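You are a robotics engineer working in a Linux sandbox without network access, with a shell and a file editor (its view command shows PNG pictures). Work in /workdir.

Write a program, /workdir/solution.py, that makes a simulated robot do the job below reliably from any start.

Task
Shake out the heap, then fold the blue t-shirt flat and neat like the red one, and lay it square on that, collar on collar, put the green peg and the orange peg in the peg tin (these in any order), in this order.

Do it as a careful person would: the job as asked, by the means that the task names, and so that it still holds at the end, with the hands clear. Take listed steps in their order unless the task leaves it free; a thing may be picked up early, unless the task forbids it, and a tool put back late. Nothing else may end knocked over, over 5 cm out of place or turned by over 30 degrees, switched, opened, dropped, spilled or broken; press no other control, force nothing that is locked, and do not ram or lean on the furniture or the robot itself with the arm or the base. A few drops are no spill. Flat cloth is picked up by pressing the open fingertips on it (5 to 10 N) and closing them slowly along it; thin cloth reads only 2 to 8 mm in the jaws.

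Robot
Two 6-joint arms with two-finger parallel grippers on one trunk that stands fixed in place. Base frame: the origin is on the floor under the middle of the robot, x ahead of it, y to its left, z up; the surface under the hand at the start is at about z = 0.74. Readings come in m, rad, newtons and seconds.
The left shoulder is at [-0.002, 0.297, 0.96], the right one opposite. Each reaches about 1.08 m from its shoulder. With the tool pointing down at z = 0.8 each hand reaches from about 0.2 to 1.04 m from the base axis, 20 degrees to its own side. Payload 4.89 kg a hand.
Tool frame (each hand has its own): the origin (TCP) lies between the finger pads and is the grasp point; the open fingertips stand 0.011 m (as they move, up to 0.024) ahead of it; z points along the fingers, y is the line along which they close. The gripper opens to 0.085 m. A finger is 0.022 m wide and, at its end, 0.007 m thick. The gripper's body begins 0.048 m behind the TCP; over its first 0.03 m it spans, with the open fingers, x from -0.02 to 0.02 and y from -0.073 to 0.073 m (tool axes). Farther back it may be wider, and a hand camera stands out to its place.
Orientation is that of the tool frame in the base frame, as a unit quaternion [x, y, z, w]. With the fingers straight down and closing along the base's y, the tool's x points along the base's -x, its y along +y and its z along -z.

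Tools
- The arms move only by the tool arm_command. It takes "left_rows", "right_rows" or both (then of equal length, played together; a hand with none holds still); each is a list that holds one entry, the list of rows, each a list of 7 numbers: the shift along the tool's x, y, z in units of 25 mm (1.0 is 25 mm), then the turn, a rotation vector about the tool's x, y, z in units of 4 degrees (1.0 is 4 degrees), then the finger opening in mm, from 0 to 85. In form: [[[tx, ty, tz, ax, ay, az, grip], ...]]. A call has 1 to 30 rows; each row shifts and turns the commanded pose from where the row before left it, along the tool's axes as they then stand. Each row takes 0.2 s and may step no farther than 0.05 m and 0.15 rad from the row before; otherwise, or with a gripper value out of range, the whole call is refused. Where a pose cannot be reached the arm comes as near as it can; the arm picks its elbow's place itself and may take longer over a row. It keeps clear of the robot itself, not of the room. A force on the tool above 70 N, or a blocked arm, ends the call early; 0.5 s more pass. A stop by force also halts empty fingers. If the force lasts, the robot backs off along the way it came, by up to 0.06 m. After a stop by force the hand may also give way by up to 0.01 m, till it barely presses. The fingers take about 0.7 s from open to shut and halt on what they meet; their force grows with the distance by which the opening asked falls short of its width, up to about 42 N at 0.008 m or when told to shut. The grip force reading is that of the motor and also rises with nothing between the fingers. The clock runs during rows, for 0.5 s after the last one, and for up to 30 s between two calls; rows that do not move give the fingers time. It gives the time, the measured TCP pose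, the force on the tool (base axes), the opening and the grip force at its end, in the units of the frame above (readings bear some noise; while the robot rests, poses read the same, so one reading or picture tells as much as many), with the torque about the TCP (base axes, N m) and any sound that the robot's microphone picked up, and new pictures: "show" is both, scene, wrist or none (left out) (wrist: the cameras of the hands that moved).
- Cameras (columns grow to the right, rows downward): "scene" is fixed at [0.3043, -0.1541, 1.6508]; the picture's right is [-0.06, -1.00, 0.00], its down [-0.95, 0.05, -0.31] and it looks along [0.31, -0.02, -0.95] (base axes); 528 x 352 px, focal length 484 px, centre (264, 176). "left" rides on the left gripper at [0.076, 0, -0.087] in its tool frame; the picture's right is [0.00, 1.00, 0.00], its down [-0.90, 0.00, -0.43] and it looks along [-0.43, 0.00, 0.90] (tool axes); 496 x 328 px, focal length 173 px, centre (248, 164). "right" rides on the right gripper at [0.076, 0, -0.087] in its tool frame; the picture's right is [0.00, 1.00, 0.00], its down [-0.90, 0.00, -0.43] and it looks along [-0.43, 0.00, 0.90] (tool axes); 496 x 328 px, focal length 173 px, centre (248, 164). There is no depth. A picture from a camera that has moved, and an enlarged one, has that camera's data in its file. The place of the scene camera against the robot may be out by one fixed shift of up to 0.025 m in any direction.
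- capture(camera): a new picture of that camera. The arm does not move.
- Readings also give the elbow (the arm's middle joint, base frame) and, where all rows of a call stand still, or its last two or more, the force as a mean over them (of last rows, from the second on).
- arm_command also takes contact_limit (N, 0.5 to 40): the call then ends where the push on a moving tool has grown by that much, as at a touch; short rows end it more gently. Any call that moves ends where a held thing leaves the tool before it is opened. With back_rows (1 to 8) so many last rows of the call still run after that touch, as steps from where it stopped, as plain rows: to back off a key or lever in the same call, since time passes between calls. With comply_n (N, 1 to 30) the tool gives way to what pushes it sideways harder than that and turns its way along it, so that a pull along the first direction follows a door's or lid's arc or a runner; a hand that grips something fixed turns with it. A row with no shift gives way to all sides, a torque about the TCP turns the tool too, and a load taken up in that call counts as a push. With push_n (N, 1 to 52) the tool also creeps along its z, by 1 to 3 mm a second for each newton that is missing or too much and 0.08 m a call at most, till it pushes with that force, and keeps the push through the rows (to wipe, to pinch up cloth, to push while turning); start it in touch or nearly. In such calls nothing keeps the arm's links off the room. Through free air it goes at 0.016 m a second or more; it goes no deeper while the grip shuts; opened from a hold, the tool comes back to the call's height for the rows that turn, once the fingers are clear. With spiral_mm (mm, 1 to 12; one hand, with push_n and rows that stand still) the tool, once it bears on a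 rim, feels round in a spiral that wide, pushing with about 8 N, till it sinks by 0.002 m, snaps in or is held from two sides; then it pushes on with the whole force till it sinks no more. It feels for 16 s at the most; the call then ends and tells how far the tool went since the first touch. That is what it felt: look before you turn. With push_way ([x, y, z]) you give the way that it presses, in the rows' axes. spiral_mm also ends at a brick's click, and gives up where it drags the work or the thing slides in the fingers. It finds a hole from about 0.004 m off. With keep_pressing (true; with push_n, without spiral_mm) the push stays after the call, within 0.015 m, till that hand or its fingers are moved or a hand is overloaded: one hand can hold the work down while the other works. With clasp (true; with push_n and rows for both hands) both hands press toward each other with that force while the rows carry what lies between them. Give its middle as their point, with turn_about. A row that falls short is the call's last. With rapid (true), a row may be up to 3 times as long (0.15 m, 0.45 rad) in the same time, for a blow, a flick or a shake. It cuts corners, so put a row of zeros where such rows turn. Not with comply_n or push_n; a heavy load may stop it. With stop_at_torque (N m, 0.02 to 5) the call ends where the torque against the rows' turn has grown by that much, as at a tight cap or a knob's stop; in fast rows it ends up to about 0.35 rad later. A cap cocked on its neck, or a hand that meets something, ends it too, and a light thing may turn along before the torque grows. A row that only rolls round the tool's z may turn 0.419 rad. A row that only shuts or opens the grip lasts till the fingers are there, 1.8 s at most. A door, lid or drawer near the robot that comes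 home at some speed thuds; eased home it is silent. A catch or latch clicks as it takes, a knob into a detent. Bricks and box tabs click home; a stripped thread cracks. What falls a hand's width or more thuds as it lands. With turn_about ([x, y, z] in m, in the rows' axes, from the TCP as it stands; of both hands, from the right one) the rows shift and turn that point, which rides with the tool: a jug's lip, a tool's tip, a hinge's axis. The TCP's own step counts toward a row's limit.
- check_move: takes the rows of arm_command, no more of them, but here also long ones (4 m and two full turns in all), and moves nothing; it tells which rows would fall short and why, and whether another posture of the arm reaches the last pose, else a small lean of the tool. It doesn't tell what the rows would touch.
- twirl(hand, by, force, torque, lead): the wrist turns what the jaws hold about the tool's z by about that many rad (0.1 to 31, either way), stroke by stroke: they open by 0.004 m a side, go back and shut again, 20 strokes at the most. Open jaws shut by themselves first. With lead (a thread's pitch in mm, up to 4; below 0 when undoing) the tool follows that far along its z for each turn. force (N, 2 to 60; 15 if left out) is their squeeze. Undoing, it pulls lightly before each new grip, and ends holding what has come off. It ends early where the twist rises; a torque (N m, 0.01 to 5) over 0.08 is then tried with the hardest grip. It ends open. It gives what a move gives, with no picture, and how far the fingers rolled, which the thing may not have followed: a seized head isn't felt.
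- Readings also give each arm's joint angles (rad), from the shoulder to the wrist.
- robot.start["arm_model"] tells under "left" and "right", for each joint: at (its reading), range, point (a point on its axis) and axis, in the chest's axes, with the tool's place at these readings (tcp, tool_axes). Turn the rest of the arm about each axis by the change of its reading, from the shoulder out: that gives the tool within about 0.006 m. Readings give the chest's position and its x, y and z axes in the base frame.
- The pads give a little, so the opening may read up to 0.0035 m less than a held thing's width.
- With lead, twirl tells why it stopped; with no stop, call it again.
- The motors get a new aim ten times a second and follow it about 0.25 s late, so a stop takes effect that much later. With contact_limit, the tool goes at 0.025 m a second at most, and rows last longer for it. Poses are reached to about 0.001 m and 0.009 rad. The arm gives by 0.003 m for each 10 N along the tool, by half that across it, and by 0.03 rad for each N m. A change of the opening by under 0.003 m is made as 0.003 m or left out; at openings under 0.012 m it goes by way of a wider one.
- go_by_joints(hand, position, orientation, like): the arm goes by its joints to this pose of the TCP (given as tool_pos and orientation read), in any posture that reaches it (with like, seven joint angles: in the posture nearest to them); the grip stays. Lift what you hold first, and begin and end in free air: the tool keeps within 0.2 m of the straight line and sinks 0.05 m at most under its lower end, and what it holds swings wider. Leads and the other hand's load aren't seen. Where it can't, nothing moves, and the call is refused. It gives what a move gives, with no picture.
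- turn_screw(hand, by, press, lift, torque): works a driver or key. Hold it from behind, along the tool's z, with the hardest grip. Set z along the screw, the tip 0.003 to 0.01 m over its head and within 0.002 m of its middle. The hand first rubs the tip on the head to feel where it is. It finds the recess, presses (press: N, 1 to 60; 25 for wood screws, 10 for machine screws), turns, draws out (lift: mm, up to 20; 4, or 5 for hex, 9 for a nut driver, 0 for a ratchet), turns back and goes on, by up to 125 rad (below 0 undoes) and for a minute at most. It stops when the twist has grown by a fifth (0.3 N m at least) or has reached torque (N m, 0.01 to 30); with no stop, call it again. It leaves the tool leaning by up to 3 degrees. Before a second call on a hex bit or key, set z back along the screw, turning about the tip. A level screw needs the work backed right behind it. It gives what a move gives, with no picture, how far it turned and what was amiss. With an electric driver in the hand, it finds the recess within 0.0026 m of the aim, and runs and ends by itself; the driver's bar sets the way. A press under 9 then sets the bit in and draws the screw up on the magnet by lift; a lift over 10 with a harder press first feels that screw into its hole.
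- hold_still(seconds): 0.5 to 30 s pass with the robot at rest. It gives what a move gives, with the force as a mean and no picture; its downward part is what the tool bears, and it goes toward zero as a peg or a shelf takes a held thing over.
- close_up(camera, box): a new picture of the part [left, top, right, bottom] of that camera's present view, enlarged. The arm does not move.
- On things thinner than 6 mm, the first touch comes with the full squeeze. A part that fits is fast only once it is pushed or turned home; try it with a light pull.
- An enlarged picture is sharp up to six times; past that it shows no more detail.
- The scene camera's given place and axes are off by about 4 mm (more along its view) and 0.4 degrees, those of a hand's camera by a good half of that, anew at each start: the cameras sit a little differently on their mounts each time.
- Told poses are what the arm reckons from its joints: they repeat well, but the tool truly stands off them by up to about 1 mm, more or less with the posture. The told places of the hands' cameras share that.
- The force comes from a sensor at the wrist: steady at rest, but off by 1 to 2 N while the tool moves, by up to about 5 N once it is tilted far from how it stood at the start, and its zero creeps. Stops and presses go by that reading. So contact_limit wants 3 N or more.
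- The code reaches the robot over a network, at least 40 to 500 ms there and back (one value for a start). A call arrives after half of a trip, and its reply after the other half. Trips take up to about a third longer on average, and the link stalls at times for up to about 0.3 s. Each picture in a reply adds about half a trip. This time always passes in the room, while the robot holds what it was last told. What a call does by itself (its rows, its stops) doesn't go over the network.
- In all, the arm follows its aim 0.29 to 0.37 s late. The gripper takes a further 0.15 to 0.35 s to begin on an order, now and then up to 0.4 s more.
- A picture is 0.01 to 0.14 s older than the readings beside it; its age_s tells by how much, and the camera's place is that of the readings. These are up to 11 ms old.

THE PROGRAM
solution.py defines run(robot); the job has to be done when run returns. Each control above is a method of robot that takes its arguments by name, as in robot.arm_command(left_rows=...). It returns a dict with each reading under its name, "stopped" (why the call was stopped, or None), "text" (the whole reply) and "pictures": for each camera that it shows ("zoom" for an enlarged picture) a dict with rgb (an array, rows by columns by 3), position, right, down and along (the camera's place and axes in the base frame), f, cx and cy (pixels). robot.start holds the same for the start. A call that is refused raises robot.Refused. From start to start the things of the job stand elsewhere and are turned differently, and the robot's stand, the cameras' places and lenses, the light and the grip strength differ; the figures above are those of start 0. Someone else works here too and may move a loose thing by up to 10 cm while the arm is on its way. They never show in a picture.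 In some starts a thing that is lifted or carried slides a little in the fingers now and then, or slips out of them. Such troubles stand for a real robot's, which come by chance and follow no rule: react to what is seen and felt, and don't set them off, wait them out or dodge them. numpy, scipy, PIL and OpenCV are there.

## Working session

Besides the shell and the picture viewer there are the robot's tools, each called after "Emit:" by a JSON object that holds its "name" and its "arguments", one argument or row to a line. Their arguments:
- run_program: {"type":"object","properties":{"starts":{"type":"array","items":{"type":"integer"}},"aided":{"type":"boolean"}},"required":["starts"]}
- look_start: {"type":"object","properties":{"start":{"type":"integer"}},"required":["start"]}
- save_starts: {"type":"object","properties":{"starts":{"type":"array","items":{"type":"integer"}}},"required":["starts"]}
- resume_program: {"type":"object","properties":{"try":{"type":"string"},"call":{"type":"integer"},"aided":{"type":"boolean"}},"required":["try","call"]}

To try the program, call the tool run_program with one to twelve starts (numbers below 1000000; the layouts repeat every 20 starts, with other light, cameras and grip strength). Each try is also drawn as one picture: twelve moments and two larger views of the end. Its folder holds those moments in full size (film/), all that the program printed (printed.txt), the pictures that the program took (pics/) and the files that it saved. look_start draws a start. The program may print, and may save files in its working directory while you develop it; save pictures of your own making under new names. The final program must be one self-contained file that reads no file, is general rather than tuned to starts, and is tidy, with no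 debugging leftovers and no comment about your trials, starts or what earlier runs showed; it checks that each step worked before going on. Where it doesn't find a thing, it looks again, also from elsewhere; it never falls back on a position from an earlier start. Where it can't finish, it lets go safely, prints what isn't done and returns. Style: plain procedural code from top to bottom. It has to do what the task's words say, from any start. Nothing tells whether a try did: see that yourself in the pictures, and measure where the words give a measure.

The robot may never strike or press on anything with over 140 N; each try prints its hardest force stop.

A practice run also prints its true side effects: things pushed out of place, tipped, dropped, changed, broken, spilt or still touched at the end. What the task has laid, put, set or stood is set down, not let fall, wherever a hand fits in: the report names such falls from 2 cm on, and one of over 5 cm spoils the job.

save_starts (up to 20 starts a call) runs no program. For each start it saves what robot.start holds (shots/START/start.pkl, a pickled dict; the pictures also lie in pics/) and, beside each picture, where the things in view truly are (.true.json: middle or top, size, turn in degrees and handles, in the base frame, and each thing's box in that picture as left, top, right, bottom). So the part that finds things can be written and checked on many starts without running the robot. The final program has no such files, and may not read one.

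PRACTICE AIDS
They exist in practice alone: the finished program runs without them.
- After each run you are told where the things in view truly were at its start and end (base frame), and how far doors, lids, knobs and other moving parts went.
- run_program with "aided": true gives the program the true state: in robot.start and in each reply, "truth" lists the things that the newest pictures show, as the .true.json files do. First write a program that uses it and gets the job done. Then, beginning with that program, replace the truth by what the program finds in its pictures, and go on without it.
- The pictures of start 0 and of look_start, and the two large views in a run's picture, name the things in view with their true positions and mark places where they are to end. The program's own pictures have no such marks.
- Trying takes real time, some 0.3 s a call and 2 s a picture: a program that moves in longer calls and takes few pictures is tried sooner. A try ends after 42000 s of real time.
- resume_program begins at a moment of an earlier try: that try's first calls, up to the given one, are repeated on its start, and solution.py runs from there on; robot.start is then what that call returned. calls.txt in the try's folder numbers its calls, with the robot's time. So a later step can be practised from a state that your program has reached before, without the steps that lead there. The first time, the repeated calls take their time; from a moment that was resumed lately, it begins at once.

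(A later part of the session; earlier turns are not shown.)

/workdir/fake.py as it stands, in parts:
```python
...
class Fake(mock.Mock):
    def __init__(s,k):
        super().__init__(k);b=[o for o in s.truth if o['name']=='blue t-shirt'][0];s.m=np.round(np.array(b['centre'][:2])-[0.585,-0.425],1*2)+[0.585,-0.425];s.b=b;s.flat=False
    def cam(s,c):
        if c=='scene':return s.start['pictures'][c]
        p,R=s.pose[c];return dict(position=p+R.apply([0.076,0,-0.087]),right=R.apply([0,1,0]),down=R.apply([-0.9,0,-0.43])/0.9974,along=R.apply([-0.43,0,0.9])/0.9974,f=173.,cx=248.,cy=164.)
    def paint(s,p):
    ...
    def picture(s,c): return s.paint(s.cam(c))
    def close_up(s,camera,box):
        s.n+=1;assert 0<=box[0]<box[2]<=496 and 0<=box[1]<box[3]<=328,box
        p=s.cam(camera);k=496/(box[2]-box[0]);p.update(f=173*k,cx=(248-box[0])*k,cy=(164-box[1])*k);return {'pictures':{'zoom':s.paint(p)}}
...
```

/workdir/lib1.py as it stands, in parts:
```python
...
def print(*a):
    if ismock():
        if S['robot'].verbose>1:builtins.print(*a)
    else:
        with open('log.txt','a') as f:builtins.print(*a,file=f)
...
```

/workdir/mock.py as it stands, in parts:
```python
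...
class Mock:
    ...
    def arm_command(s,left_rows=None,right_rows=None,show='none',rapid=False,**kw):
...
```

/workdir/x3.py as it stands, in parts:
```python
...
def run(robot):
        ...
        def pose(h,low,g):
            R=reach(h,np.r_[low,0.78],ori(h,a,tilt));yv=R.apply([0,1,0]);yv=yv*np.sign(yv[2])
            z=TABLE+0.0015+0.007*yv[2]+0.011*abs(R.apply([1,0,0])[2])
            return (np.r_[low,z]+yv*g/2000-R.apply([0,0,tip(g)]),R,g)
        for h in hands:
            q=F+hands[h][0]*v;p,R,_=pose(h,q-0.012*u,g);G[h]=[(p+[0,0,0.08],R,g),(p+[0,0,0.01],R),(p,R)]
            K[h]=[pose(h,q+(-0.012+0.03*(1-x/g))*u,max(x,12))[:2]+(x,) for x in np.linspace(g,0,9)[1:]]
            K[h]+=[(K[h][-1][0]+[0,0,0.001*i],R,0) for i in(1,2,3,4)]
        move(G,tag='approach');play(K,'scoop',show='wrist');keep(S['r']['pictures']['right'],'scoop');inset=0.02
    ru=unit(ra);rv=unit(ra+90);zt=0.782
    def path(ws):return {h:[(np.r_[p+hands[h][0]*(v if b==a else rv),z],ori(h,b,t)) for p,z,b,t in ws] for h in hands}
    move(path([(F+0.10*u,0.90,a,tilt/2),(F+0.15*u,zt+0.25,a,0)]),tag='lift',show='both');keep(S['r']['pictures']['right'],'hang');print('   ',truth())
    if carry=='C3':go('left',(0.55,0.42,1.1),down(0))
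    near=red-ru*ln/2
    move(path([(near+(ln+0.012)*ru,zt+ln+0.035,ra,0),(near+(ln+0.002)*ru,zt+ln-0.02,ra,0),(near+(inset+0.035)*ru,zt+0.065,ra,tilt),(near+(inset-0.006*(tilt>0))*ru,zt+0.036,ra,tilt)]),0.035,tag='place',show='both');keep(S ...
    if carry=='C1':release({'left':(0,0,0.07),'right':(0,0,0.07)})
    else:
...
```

```bash
mkdir -p /workdir/src && cd /workdir/src && cat > a_move.py <<'E'
"""Shake out and fold the blue t-shirt, stack it on the red one, put both pegs in their tin.

Lengths are in metres, angles in degrees, finger gaps in millimetres. A hand's place is
that of its shut fingertips. Headings are measured from the base's x towards its y.
"""
import cv2
import numpy as np
from scipy.spatial.transform import Rotation

TABLE = 0.74
PILE_TOP = TABLE + 0.042
TIN_RIM = TABLE + 0.035
FINGER = 0.024
UP = np.array([0.0, 0.0, 1.0])
ARM_BASE = {"left": np.array([0.06, 0.42]), "right": np.array([0.06, -0.42])}
SIDE = {"left": 1, "right": -1}

SHIRT_LENGTH = 0.43
SHIRT_HALF_WIDTH = 0.152
CUFF = np.array([0.107, 0.228])

state = {}


class Failure(Exception):
    """A step did not work."""


# ---------------------------------------------------------------- geometry

def unit(heading):
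    return np.array([np.cos(np.radians(heading)), np.sin(np.radians(heading))])


def heading_of(vector):
    return np.degrees(np.arctan2(vector[1], vector[0]))


def wrap(angle, low=-180, period=360):
    return (angle - low) % period + low


def at(point, z):
    return np.array([point[0], point[1], z])


def to_frame(frame, points):
    """Base coordinates as (along, across) in a frame, which is (origin, heading)."""
    origin, heading = frame
    return (np.asarray(points) - origin) @ np.array([unit(heading), unit(heading + 90)]).T


def from_frame(frame, along, across):
    origin, heading = frame
    return origin + along * unit(heading) + across * unit(heading + 90)


def lean(tilt, towards):
    """The turn that swings downward fingers by tilt towards a heading."""
    return Rotation.from_rotvec(np.radians(tilt) * at(unit(towards - 90), 0))


def down(yaw=0, tilt=0, towards=0):
    """Fingers down; they close at right angles to the heading yaw."""
    return lean(tilt, towards) * Rotation.from_euler("z", yaw, degrees=True) * Rotation.from_quat([0, 1, 0, 0])


def lean_and_yaw(orientation):
    """An orientation as three numbers (rad) that can be blended."""
    z = orientation.apply(UP)
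    axis = np.cross(-UP, z)
    axis *= np.arccos(np.clip(-z[2], -1, 1)) / max(np.linalg.norm(axis), 1e-9)
    upright = Rotation.from_rotvec(-axis) * orientation
    return np.array([axis[0], axis[1], np.radians(heading_of(upright.apply([-1, 0, 0])))])


def out_of_reach(hand, point, orientation):
    """By how much the wrist would be too far from, and too near to, the arm's base."""
    z = orientation.apply(UP)
    wrist = point - 0.266 * z
    far = np.linalg.norm(wrist[:2] - ARM_BASE[hand]) - 0.105 - np.sqrt(max(0.795**2 - (wrist[2] - 0.96)**2, 0))
    near = 0.285 - np.linalg.norm((point - 0.289 * z)[:2] - ARM_BASE[hand])
    return far, near


def reachable(hand, point, orientation, level=False):
    """The orientation, leant as little as brings the point in reach; level keeps both fingertips level."""
    far, near = out_of_reach(hand, point, orientation)
    if max(far, near) <= 0:
        return orientation
    way = (point[:2] - ARM_BASE[hand]) * (1 if far > 0 else -1)
    if level:
        across = orientation.apply([1, 0, 0])[:2]
        way = across * np.sign(across @ way)
    for tilt in range(1, 56):
        leant = lean(tilt, heading_of(way)) * orientation
        if max(out_of_reach(hand, point, leant)) <= 0:
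            break
    return leant


def finger_setback(gap):
    """How far the open fingertips stand behind the shut ones."""
    swing = gap / 114.3 - 0.094
    return 0.05715 * (0.9956 - np.sqrt(1 - swing**2))


# ---------------------------------------------------------------- moving

def orientation_of(hand):
    return Rotation.from_quat(state["reply"][hand + "_orientation"])


def place_of(hand):
    return np.array(state["reply"][hand + "_tool_pos"]) + orientation_of(hand).apply(FINGER * UP)


def opening_of(hand):
    return state["reply"][hand + "_opening"] * 1000


def rows_for(hand, poses):
    orientation = orientation_of(hand)
    centre = place_of(hand) - orientation.apply(FINGER * UP)
    rows = []
    for point, turned, gap in poses:
        target = point - turned.apply(FINGER * UP)
        shift = orientation.inv().apply(target - centre) / 0.025
        turn = np.degrees((orientation.inv() * turned).as_rotvec()) / 4
        rows.append([float(number) for number in (*shift, *turn, gap)])
        centre, orientation = target, turned
    return rows


def play(paths, **options):
    """Run one row for each (point, orientation, gap) of each hand. True if a touch ended it."""
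    count = len(next(iter(paths.values())))
    calls = int(np.ceil(count / 30))
    for part in np.array_split(np.arange(count), calls):
        rows = {hand + "_rows": [rows_for(hand, [path[i] for i in part])] for hand, path in paths.items()}
        state["reply"] = state["robot"].arm_command(**rows, **options)
        for hand, path in paths.items():
            state["gap"][hand] = path[part[-1]][2]
        if state["reply"]["stopped"]:
            if "contact_limit" in options:
                return True
            raise Failure(f"a move was stopped: {state['reply']['stopped']}")
    return False


def blend(hand, start, end, count):
    """Count poses on the straight way from one pose to the next."""
    first, last = lean_and_yaw(start[1]), lean_and_yaw(end[1])
    poses = []
    for share in np.arange(1, count + 1) / count:
        point = start[0] + (end[0] - start[0]) * share
        angles = first + (last - first) * share
        orientation = Rotation.from_rotvec(at(angles, 0)) * down(np.degrees(angles[2]))
        poses.append((point, reachable(hand, point, orientation), end[2]))
    return poses


def move(goals, step=0.045, **options):
    """Take the hands together through their waypoints: (point[, orientation[, gap]])."""
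    last = {hand: (place_of(hand), orientation_of(hand), state["gap"][hand]) for hand in goals}
    paths = {hand: [] for hand in goals}
    for waypoints in zip(*goals.values()):
        ends = {}
        for hand, waypoint in zip(goals, waypoints):
            point, orientation, gap = (*waypoint, *last[hand][len(waypoint):])
            point = np.array(point, float)
            ends[hand] = (point, reachable(hand, point, orientation), gap)
        count = max(int(np.linalg.norm(ends[hand][0] - last[hand][0]) / step) + 1 for hand in goals)
        while True:
            leg = {hand: blend(hand, last[hand], ends[hand], count) for hand in goals}
            turn = max((a[1].inv() * b[1]).magnitude()
                       for hand in goals for a, b in zip([last[hand]] + leg[hand], leg[hand]))
            if turn < 0.13 or count > 60:
                break
            count += 1 + count // 6
        for hand in goals:
            paths[hand] += leg[hand]
        last = ends
    return play(paths, **options)


def staying(hand, gaps):
    """Poses that only work the fingers; the faint sway keeps each row to its 0.2 s."""
    point, orientation = place_of(hand), orientation_of(hand)
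    return [(point + orientation.apply([0.0004 * (i % 2 == 0), 0, 0]), orientation, gap) for i, gap in enumerate(gaps)]


def pair(middle, z, span, line, yaw, splay=(15, 10)):
    """Waypoints for both hands, the left one span from the right along the heading line."""
    return {hand: (at(middle + SIDE[hand] * span / 2 * unit(line), z), down(yaw, tilt, line + 90 + 90 * SIDE[hand]))
            for hand, tilt in zip(SIDE, splay)}


def move_pair(pairs, **options):
    return move({hand: [waypoint[hand] for waypoint in pairs] for hand in SIDE}, **options)


E
cat > b_see.py <<'E'
# ---------------------------------------------------------------- seeing

def project(picture, points):
    offset = np.asarray(points, float) - picture["position"]
    depth = offset @ picture["along"]
    return np.stack([picture["cx"] + picture["f"] * (offset @ picture["right"]) / depth,
                     picture["cy"] + picture["f"] * (offset @ picture["down"]) / depth], -1)


def top_view(picture, centre, size, z, cell):
    """The picture as a map of the plane at height z, with log colour ratios for each cell."""
    axes = [c + cell * np.arange(int(s / 2 / cell), -int(s / 2 / cell) - 1, -1) for c, s in zip(centre, size)]
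    xy = np.stack(np.meshgrid(*axes, indexing="ij"), -1)
    pixels = (project(picture, np.dstack([xy, np.full(xy.shape[:2], z)])) - 0.5).astype(np.float32)
    image = np.ascontiguousarray(picture["rgb"], np.float32)
    rgb = cv2.remap(image, pixels[..., 0], pixels[..., 1], cv2.INTER_LINEAR, borderMode=cv2.BORDER_REPLICATE)
    seen = ((pixels >= 0) & (pixels <= np.array(image.shape[1::-1]) - 1)).all(-1)
    red, green, blue = np.log(rgb + 4).transpose(2, 0, 1)
    return {"xy": xy, "cell": cell, "seen": seen, "rgb": rgb,
            "warm": red - blue, "red": red - green, "yellow": green - blue}


def photograph(centre, size, z, height, left_place):
    """An enlarged picture of a patch, taken by the right hand from above, the left hand out of the way."""
    orientation = down(0, 10, 180)
    point = at(centre, z + height) - orientation.apply([0.076, 0, -0.087 - FINGER])
    move({"right": [(point, orientation, 85)], "left": [(*left_place, 36)]}, show="wrist")
    corners = [at(centre + np.multiply(size, (a, b)) / 2, z) for a in (-1, 1) for b in (-1, 1)]
    pixels = project(state["reply"]["pictures"]["right"], corners)
    full = np.array(state["reply"]["pictures"]["right"]["rgb"].shape[1::-1])
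    box = full * min(1, (np.ptp(pixels, axis=0) / full).max())
    low = np.clip((pixels.min(0) + pixels.max(0) - box) / 2, 0, full - box)
    reply = state["robot"].close_up(camera="right", box=[int(round(p)) for p in (*low, *(low + box))])
    return reply["pictures"]["zoom"]


def look(centre, size, z, height, cell=0.002):
    centre = np.array(centre, float)
    aside = (np.array([max(centre[0], 0.5), min(centre[1] + 0.5, 0.45), 1.02]), down(0))
    return top_view(photograph(centre, size, z, height, aside), centre, size, z, cell)


def disc(view, radius):
    width = 2 * max(1, round(radius / view["cell"])) + 1
    return cv2.getStructuringElement(cv2.MORPH_ELLIPSE, (width, width))


def grown(view, mask, radius):
    return cv2.dilate(mask.astype(np.uint8), disc(view, radius)) > 0


def shrunk(view, mask, radius):
    return cv2.erode(mask.astype(np.uint8), disc(view, radius)) > 0


def opened(view, mask, radius):
    return grown(view, shrunk(view, mask & view["seen"], radius), radius)


def closed(view, mask, radius):
    return shrunk(view, grown(view, mask, radius), radius)


def filled(mask):
    contours, _ = cv2.findContours(mask.astype(np.uint8), cv2.RETR_EXTERNAL, cv2.CHAIN_APPROX_NONE)
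    return cv2.drawContours(np.zeros(mask.shape, np.uint8), contours, -1, 1, -1) > 0


def blobs(mask):
    """The largest connected patches of a mask, the largest first."""
    count, labels, stats, _ = cv2.connectedComponentsWithStats(mask.astype(np.uint8), connectivity=4)
    return [labels == i for i in sorted(range(1, count), key=lambda i: -stats[i, cv2.CC_STAT_AREA])[:12]]


def within(view, low, high):
    return ((view["xy"] >= low) & (view["xy"] <= high)).all(-1)


def box_around(points):
    """Middle, length, width and heading of the smallest rectangle around the points."""
    corners = cv2.boxPoints(cv2.minAreaRect((points * 1000).astype(np.float32))).astype(float) / 1000
    short, long = sorted([corners[1] - corners[0], corners[2] - corners[1]], key=np.linalg.norm)
    return {"middle": corners.mean(0), "length": np.linalg.norm(long), "width": np.linalg.norm(short),
            "heading": wrap(heading_of(long), -90, 180)}


def edges(local, stations):
    """The left and the right edge of points in a frame, at stations along it."""
    bands = [local[abs(local[:, 0] - station) < 0.005, 1] for station in stations]
    if min(len(band) for band in bands) == 0:
        raise Failure("the cloth is not where it should lie")
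    return np.array([band.max() for band in bands]), np.array([band.min() for band in bands])


def centred(frame, points, stations):
    """The frame, shifted sideways and turned to run midway between the two edges."""
    middles = np.mean(edges(to_frame(frame, points), stations), axis=0)
    first, second = np.triu_indices(len(stations), 1)
    slope = np.median((middles[second] - middles[first]) / (stations[second] - stations[first]))
    return from_frame(frame, 0, np.median(middles - slope * stations)), frame[1] + np.degrees(np.arctan(slope))


def find_mat(view):
    """The mat is the plain rectangle around a blue heap."""
    for heap in blobs(opened(view, view["warm"] < -0.25, 0.004))[:3]:
        ring = grown(view, filled(heap), 0.07) & ~grown(view, filled(heap), 0.03)
        warm, red = np.median(view["warm"][ring]), np.median(view["red"][ring])
        patches = blobs(opened(view, (abs(view["warm"] - warm) < 0.22) & (abs(view["red"] - red) < 0.1), 0.008))
        if warm < 0.45 or not patches:
            continue
        mask = filled(max(patches, key=lambda patch: (patch & ring).sum()))
        x = np.where(mask, view["xy"][..., 0], np.nan)[:, mask.sum(0) > 0.6 * mask.sum(0).max()]
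        y = np.where(mask, view["xy"][..., 1], np.nan)[mask.sum(1) > 0.6 * mask.sum(1).max()]
        low = np.array([np.median(np.nanmin(x, 0)), np.median(np.nanmin(y, 1))])
        high = np.array([np.median(np.nanmax(x, 0)), np.percentile(np.nanmax(y, 1), 85)])
        if (high - low > 0.45).all() and (high - low < 0.62).all():
            return {"low": low, "high": high, "middle": (low + high) / 2, "warm": warm, "red": red}
    return None


def find_cloth(view, mat):
    """The points that the blue t-shirt covers on and around the mat, and those of its white print."""
    blue = opened(view, (view["warm"] < mat["warm"] - 0.85) & within(view, mat["low"] - 0.05, mat["high"] + 0.05), 0.002)
    pale = (view["warm"] < mat["warm"] - 0.35) & within(view, mat["low"] + 0.008, mat["high"] - 0.008)
    patches = blobs(opened(view, blue | (pale & grown(view, blue, 0.016)), 0.002))
    if not blue.any() or not patches:
        raise Failure("the blue t-shirt is not to be seen")
    mask = filled(max(patches, key=lambda patch: (patch & blue).sum()))
    white = opened(view, mask & pale & ~blue, 0.002)
    return view["xy"][mask], view["xy"][white]


def far_ends(points):
    """Places to grip at the two ends of the cloth's longest diameter, the left one first."""
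    hull = cv2.convexHull(points.astype(np.float32))[:, 0]
    distances = np.linalg.norm(hull[:, None] - hull[None], axis=2)
    ends = hull[list(np.unravel_index(distances.argmax(), distances.shape))]
    return sorted([points[np.linalg.norm(points - end, axis=1) < 0.038].mean(0) for end in ends], key=lambda p: -p[1])


def find_hem(points, heading):
    """The frame on the middle of a straight hem that faces about this heading, and its two corners."""
    for _ in range(2):
        local = to_frame((np.zeros(2), heading), points)
        near = local[:, 0] > local[:, 0].max() - 0.11
        corners = [points[near][np.argmax(local[near] @ [1, side])] for side in (1, -1)]
        heading = heading_of(corners[0] - corners[1]) - 90
    frame = ((corners[0] + corners[1]) / 2, wrap(heading, -135))
    local = to_frame(frame, points)
    if not 0.25 < np.linalg.norm(corners[0] - corners[1]) < 0.34 or local[:, 0].max() > 0.025:
        return None
    if local[:, 0].min() > -0.12:
        return None
    left, right = edges(local, np.arange(-0.1, -0.025, 0.015))
    rim, _ = edges(local[:, ::-1], np.arange(-0.1, 0.101, 0.02))
    if abs(np.r_[left, -right] - SHIRT_HALF_WIDTH).max() > 0.03 or rim.min() < -0.025:
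        return None
    return frame, corners


def front_is_up(frame, white):
    """A collar that has flopped over shows some of the print too, but less of it."""
    along = to_frame(frame, white)[:, 0]
    return len(along) > 200 and np.ptp(np.percentile(along, [1, 99])) > 0.075


def find_flat_shirt(points, white):
    """The frame from collar to hem, if the shirt lies flat and front down with its hem away from the robot."""
    hem = find_hem(points, 0)
    if hem is None or abs(hem[0][1]) > 10 or len(white) > 100:
        return None
    local = to_frame(hem[0], points)
    if local[:, 0].min() > 0.025 - SHIRT_LENGTH:
        return None
    frame = centred(hem[0], points, np.arange(-0.2, -0.025, 0.015))
    local = to_frame(frame, points)
    top = local[:, 0].min()
    collar = local[local[:, 0] < top + 0.035, 1].mean()
    left, right = edges(local, top + np.arange(0.08, 0.4, 0.02))
    if abs(collar) > 0.025 or min(left.min(), -right.max()) < SHIRT_HALF_WIDTH - 0.02:
        return None
    neck = from_frame(frame, top, collar / 2)
    return neck, heading_of(frame[0] - neck)


def find_pile(view):
    """The frame on the middle of the red t-shirt, pointing to its collar, and its size."""
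    red = closed(view, view["seen"] & (view["red"] > 0.62) & (view["yellow"] < 0.33 * view["warm"]), 0.013)
    for patch in blobs(opened(view, red, 0.003))[:2]:
        points = view["xy"][patch]
        box = box_around(points)
        if 0.18 < box["length"] < 0.26 and 0.15 < box["width"] < 0.21:
            frame = centred((box["middle"], box["heading"]), points, np.arange(-0.07, 0.071, 0.01))
            along = to_frame(frame, points)[:, 0]
            left, right = edges(to_frame(frame, points), np.arange(-0.07, 0.071, 0.01))
            return {"frame": (from_frame(frame, (along.min() + along.max()) / 2, 0), frame[1]),
                    "length": np.ptp(along), "width": np.median(left - right), "right": points[:, 1].min()}
    return None


def find_peg(view, colour, mat):
    if colour == "green":
        mask = (view["red"] < mat["red"] - 0.42) & (view["yellow"] > 0.1)
    else:
        hue = view["yellow"] / np.maximum(view["warm"], 0.1)
        mask = (view["red"] > mat["red"] + 0.13) & (hue > 0.27) & (hue < 0.53)
    for patch in blobs(closed(view, opened(view, mask, 0.001), 0.003)):
        points = view["xy"][patch]
        box = box_around(points)
        if 0.058 < box["length"] < 0.088 and 0.009 < box["width"] < 0.028:
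            axis = np.linalg.svd(points - points.mean(0), full_matrices=False)[2][0]
            return {**box, "heading": wrap(heading_of(axis), -90, 180)}
    return None


def find_tin(view, mat):
    mask = (view["yellow"] > mat["warm"] - mat["red"] + 0.25) & (view["red"] < 0.55 * view["yellow"])
    for patch in blobs(opened(view, filled(closed(view, mask & view["seen"], 0.002)), 0.006)):
        box = box_around(view["xy"][patch])
        if 0.085 < box["length"] < 0.125 and 0.05 < box["width"] < 0.085:
            return box
    return None


E
cd /workdir; cat > dv.py <<'E'
import pickle,glob,numpy as np,cv2
np.set_printoptions(precision=3,suppress=True,linewidth=200)
exec(open('src/a_move.py').read()+open('src/b_see.py').read())
def load(f): return pickle.load(open(f,'rb'))
def T(p,name='blue t-shirt'): return next((o for o in p['truth'] or [] if o['name']==name and 'centre' in o),None)
def topview(p,c,size,z=0.744,res=0.002): return top_view(p,np.array(c[:2],float),size,z,res)
def getmat(f):
    import os
    p=load(sorted(glob.glob(os.path.dirname(f)+'/k01*'))[0]);return find_mat(topview(p,(0.55,-0.38),(0.8,0.95),TABLE,0.003))
def px(V,q): return (int(round((V['xy'][0,0,1]-q[1])/V['cell'])),int(round((V['xy'][0,0,0]-q[0])/V['cell'])))
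def draw(V,masks=(),pts=(),text='',gamma=0.7,grid=0):
    im=np.ascontiguousarray(np.clip(255*(V['rgb']/255)**gamma,0,255).astype(np.uint8));im[~V['seen']]=0
    if grid:
        for x in np.arange(0,1,grid):
            for y in np.arange(-1,1,grid):cv2.circle(im,px(V,(x,y)),1 if round(x*100)%10==0 and round(y*100)%10==0 else 0,(255,255,0),-1)
    for m,c in zip(masks,[(0,255,0),(255,0,255),(0,255,255)]):
        if m.dtype!=bool:
            k=np.zeros(V['seen'].shape,bool);ij=np.round((V['xy'][0,0]-m)/V['cell']).astype(int);k[ij[:,0],ij[:,1]]=1;m=k
        cv2.drawContours(im,cv2.findContours(m.astype(np.uint8),cv2.RETR_LIST,cv2.CHAIN_APPROX_NONE)[0],-1,c,1)
    for q in pts:cv2.circle(im,px(V,q),2,(255,0,0),-1)
    for i,t in enumerate(text.split('\n')):cv2.putText(im,t,(2,11+12*i),0,0.38,(255,255,255),1)
    return im
def rect(im,V,frame,l,w,c=(0,255,0)):
    cv2.polylines(im,[np.array([px(V,from_frame(frame,a*l/2,b*w/2)) for a,b in((1,1),(1,-1),(-1,-1),(-1,1))])],True,c,1)
def sheet(ims,cols,f='v/a.png'):
    H,W=max(i.shape[0] for i in ims),max(i.shape[1] for i in ims)
    ims=[np.pad(i,((0,H-i.shape[0]+2),(0,W-i.shape[1]+2),(0,0))) for i in ims]
    while len(ims)%cols:ims.append(ims[0]*0)
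    cv2.imwrite(f,np.vstack([np.hstack(ims[i:i+cols]) for i in range(0,len(ims),cols)])[...,::-1])
E
cat > e.py <<'E'
exec(open('/workdir/dv.py').read())
for d in sorted(glob.glob('data/009*')):
    M=getmat(d+'/x');s=d[-3:]+' '
    for f in sorted(glob.glob(d+'/k*_lay?.pkl')+glob.glob(d+'/k*_side.pkl')):
        p=load(f);V=topview(p,M['middle'],(0.56,0.62));P,W=find_cloth(V,M);o=T(p)
        hs=[(h,find_hem(P,h)) for h in(0,90,180,-90)];hs=[(h,x) for h,x in hs if x]
        F=find_flat_shirt(P,W)
        s+=f"| {f[-8:-4]} hems {[(h,round(x[0][1]),'UP' if front_is_up(x[0],W) else 'dn') for h,x in hs]} "+('' if F is None else f"flat {np.round(to_frame(F,o['neck'][:2])*1000)} {F[1]:.0f} ")
    p=load(glob.glob(d+'/k*_pile.pkl')[0]);r=T(p,'folded red t-shirt');R=find_pile(topview(p,M['middle']+[-0.1,0.41],(0.36,0.4),0.775,0.0015))
    print(s,'\n      pile',np.round((R['frame'][0]-r['centre'][:2])*1000),round(R['frame'][1]-r['yaw']-90,1),round(R['length'],3),round(R['width'],3))
for f in sorted(glob.glob('data/008*/k*_side.pkl')+glob.glob('data/008*/k*_pegs.pkl')+glob.glob('data/008*/k*_tin.pkl')):
    p=load(f);M=getmat(f);s=f[-17:]
    for n in('green peg','orange peg','peg tin'):
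        V=topview(p,M['middle']+[0.07,0.39],(0.3,0.36),0.775 if 'tin' in n else 0.752,0.001)
        b=find_tin(V,M) if 'tin' in n else find_peg(V,n.split()[0],M);o=T(p,n)
        s+=' | '+('None' if b is None else f"{np.round((b['middle']-o['centre'][:2])*1000)} {wrap(b['heading']-o['yaw'],-90,180):.0f} {b['length']:.3f} {b['width']:.3f}")
    print(s)
E
python3 e.py
```

```text
240 | lay1 hems [(0, 1, 'UP')] | side hems [] | lay2 hems [(0, -2, 'dn')]  
      pile [-3.  1.] 1.7 0.218 0.174
245 | lay1 hems [(0, -1, 'UP')] | side hems [(0, 6, 'UP'), (180, 184, 'UP')] | lay2 hems [(0, -4, 'dn')]  
      pile [-1.  1.] 1.8 0.216 0.173
246 | lay1 hems [(0, 2, 'dn'), (90, 79, 'UP')] | lay2 hems [(0, 2, 'dn')] flat [16. 12.] 3 | lay3 hems [(0, -1, 'dn')] flat [  7. -19.] -2  
      pile [ 2. -2.] 2.1 0.217 0.174
247 | lay1 hems [(0, -4, 'dn')] | lay2 hems [(0, 1, 'dn')] flat [15.  3.] 1 | lay3 hems [(0, -1, 'dn')] flat [10. -1.] 0  
      pile [-15.  -1.] 0.4 0.24 0.171
249 | lay1 hems [(0, 2, 'dn'), (90, 79, 'UP')] | lay2 hems [(0, 2, 'dn')] flat [16.  7.] 2  
      pile [-3. -0.] 1.7 0.214 0.171
252 | lay1 hems [(0, -3, 'dn')] | lay2 hems [(0, 0, 'dn')] flat [11.  8.] 1 | lay3 hems [(0, 1, 'dn')] flat [10.  4.] 2  
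      pile [ 0. -2.] 1.9 0.218 0.174
253 | lay1 hems [(0, -3, 'dn')] | lay2 hems [(0, 1, 'dn')] flat [12. -4.] 0 | lay3 hems [(0, 0, 'dn')] flat [12. -4.] -1  
      pile [1. 3.] 2.0 0.213 0.168
255 | lay1 hems [(0, -2, 'dn'), (90, 76, 'UP')] | lay2 hems [(0, 1, 'dn')]  
      pile [-1. -0.] 2.5 0.215 0.17
256 | lay1 hems [(0, -3, 'dn')] | lay2 hems [(0, 0, 'dn')] flat [14.  3.] 2  
      pile [-3.  0.] 1.7 0.223 0.174
257 | lay1 hems [(0, 4, 'UP')] | side hems [(90, 93, 'UP')] | lay2 hems [(0, -4, 'dn')] | lay3 hems [(0, 4, 'dn')]  
      pile [ 2. -0.] 1.2 0.214 0.17
258 | lay1 hems [(0, 1, 'dn')] | lay2 hems [(0, 1, 'dn')] flat [ 8. 10.] 1 | lay3 hems [(0, -2, 'dn')] flat [6. 3.] -0  
      pile [ 1. -1.] 1.6 0.213 0.17
259 | lay1 hems [(0, 5, 'UP'), (-90, -74, 'UP')] | side hems [(0, -4, 'UP'), (-90, -101, 'UP')] | lay2 hems [(0, -1, 'dn')]  
      pile [-3. -1.] 1.5 0.217 0.174
t220/k03_side.pkl | [1. 1.] -0 0.072 0.018 | [0. 1.] -0 0.074 0.018 | [-5.  3.] 0 0.098 0.066
t220/k05_pegs.pkl | [0. 1.] -0 0.072 0.018 | [0. 0.] -0 0.072 0.017 | [-1. -3.] 0 0.103 0.058
t220/k07_pegs.pkl | [-1.  1.] 0 0.072 0.016 | [0. 1.] -0 0.072 0.018 | [ 0. -1.] 0 0.099 0.059
rt220/k09_tin.pkl | [0. 1.] -0 0.072 0.017 | [-3.  1.] -1 0.073 0.021 | [ 0. -1.] 0 0.099 0.060
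t226/k03_side.pkl | [-2.  1.] 0 0.073 0.018 | [-2. -0.] 0 0.071 0.016 | [-6.  1.] 0 0.104 0.059
t226/k05_pegs.pkl | [-3.  2.] -0 0.072 0.018 | [-3. -0.] -0 0.072 0.016 | [ -2. -10.] 0 0.089 0.060
t226/k07_pegs.pkl | [-3.  1.] -0 0.073 0.016 | [-3.  1.] -0 0.072 0.018 | [-1.  0.] 0 0.099 0.060
rt226/k09_tin.pkl | [-2.  1.] 0 0.072 0.018 | None | [-3.  0.] 1 0.099 0.060
t229/k03_side.pkl | [ 1. -3.] -1 0.071 0.019 | [ 1. -4.] -0 0.070 0.018 | [-2. -2.] 0 0.104 0.059
t229/k05_pegs.pkl | [ 2. -3.] -0 0.071 0.018 | [ 3. -4.] -0 0.071 0.016 | [ 4. -6.] 0 0.099 0.060
t229/k07_pegs.pkl | [ 3. -3.] 0 0.073 0.017 | [ 2. -3.] 0 0.071 0.018 | [ 2. -4.] -2 0.100 0.059
rt229/k09_tin.pkl | [ 2. -3.] -0 0.073 0.018 | [ 3. -1.] -0 0.077 0.027 | [ 2. -4.] -1 0.100 0.059
t233/k03_side.pkl | [-2.  2.] -1 0.071 0.018 | [-2.  1.] 0 0.069 0.016 | [-1.  4.] 1 0.103 0.067
t235/k03_side.pkl | [1. 4.] -1 0.070 0.019 | [1. 6.] -1 0.068 0.018 | [-1.  8.] 0 0.097 0.060
t237/k03_side.pkl | [-1.  0.] -0 0.072 0.020 | [0. 0.] -1 0.074 0.020 | [-5.  2.] 0 0.097 0.061
t237/k05_pegs.pkl | [-2.  0.] -0 0.073 0.019 | [-1.  1.] 1 0.073 0.016 | [-1. -9.] 0 0.089 0.061
t237/k07_pegs.pkl | [-2.  2.] -0 0.074 0.017 | [-2.  1.] 0 0.073 0.018 | [-2.  1.] 0 0.102 0.061
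rt237/k09_tin.pkl | [-2.  3.] 0 0.075 0.019 | [-2.  5.] 1 0.080 0.022 | [-2.  1.] 0 0.101 0.061
```

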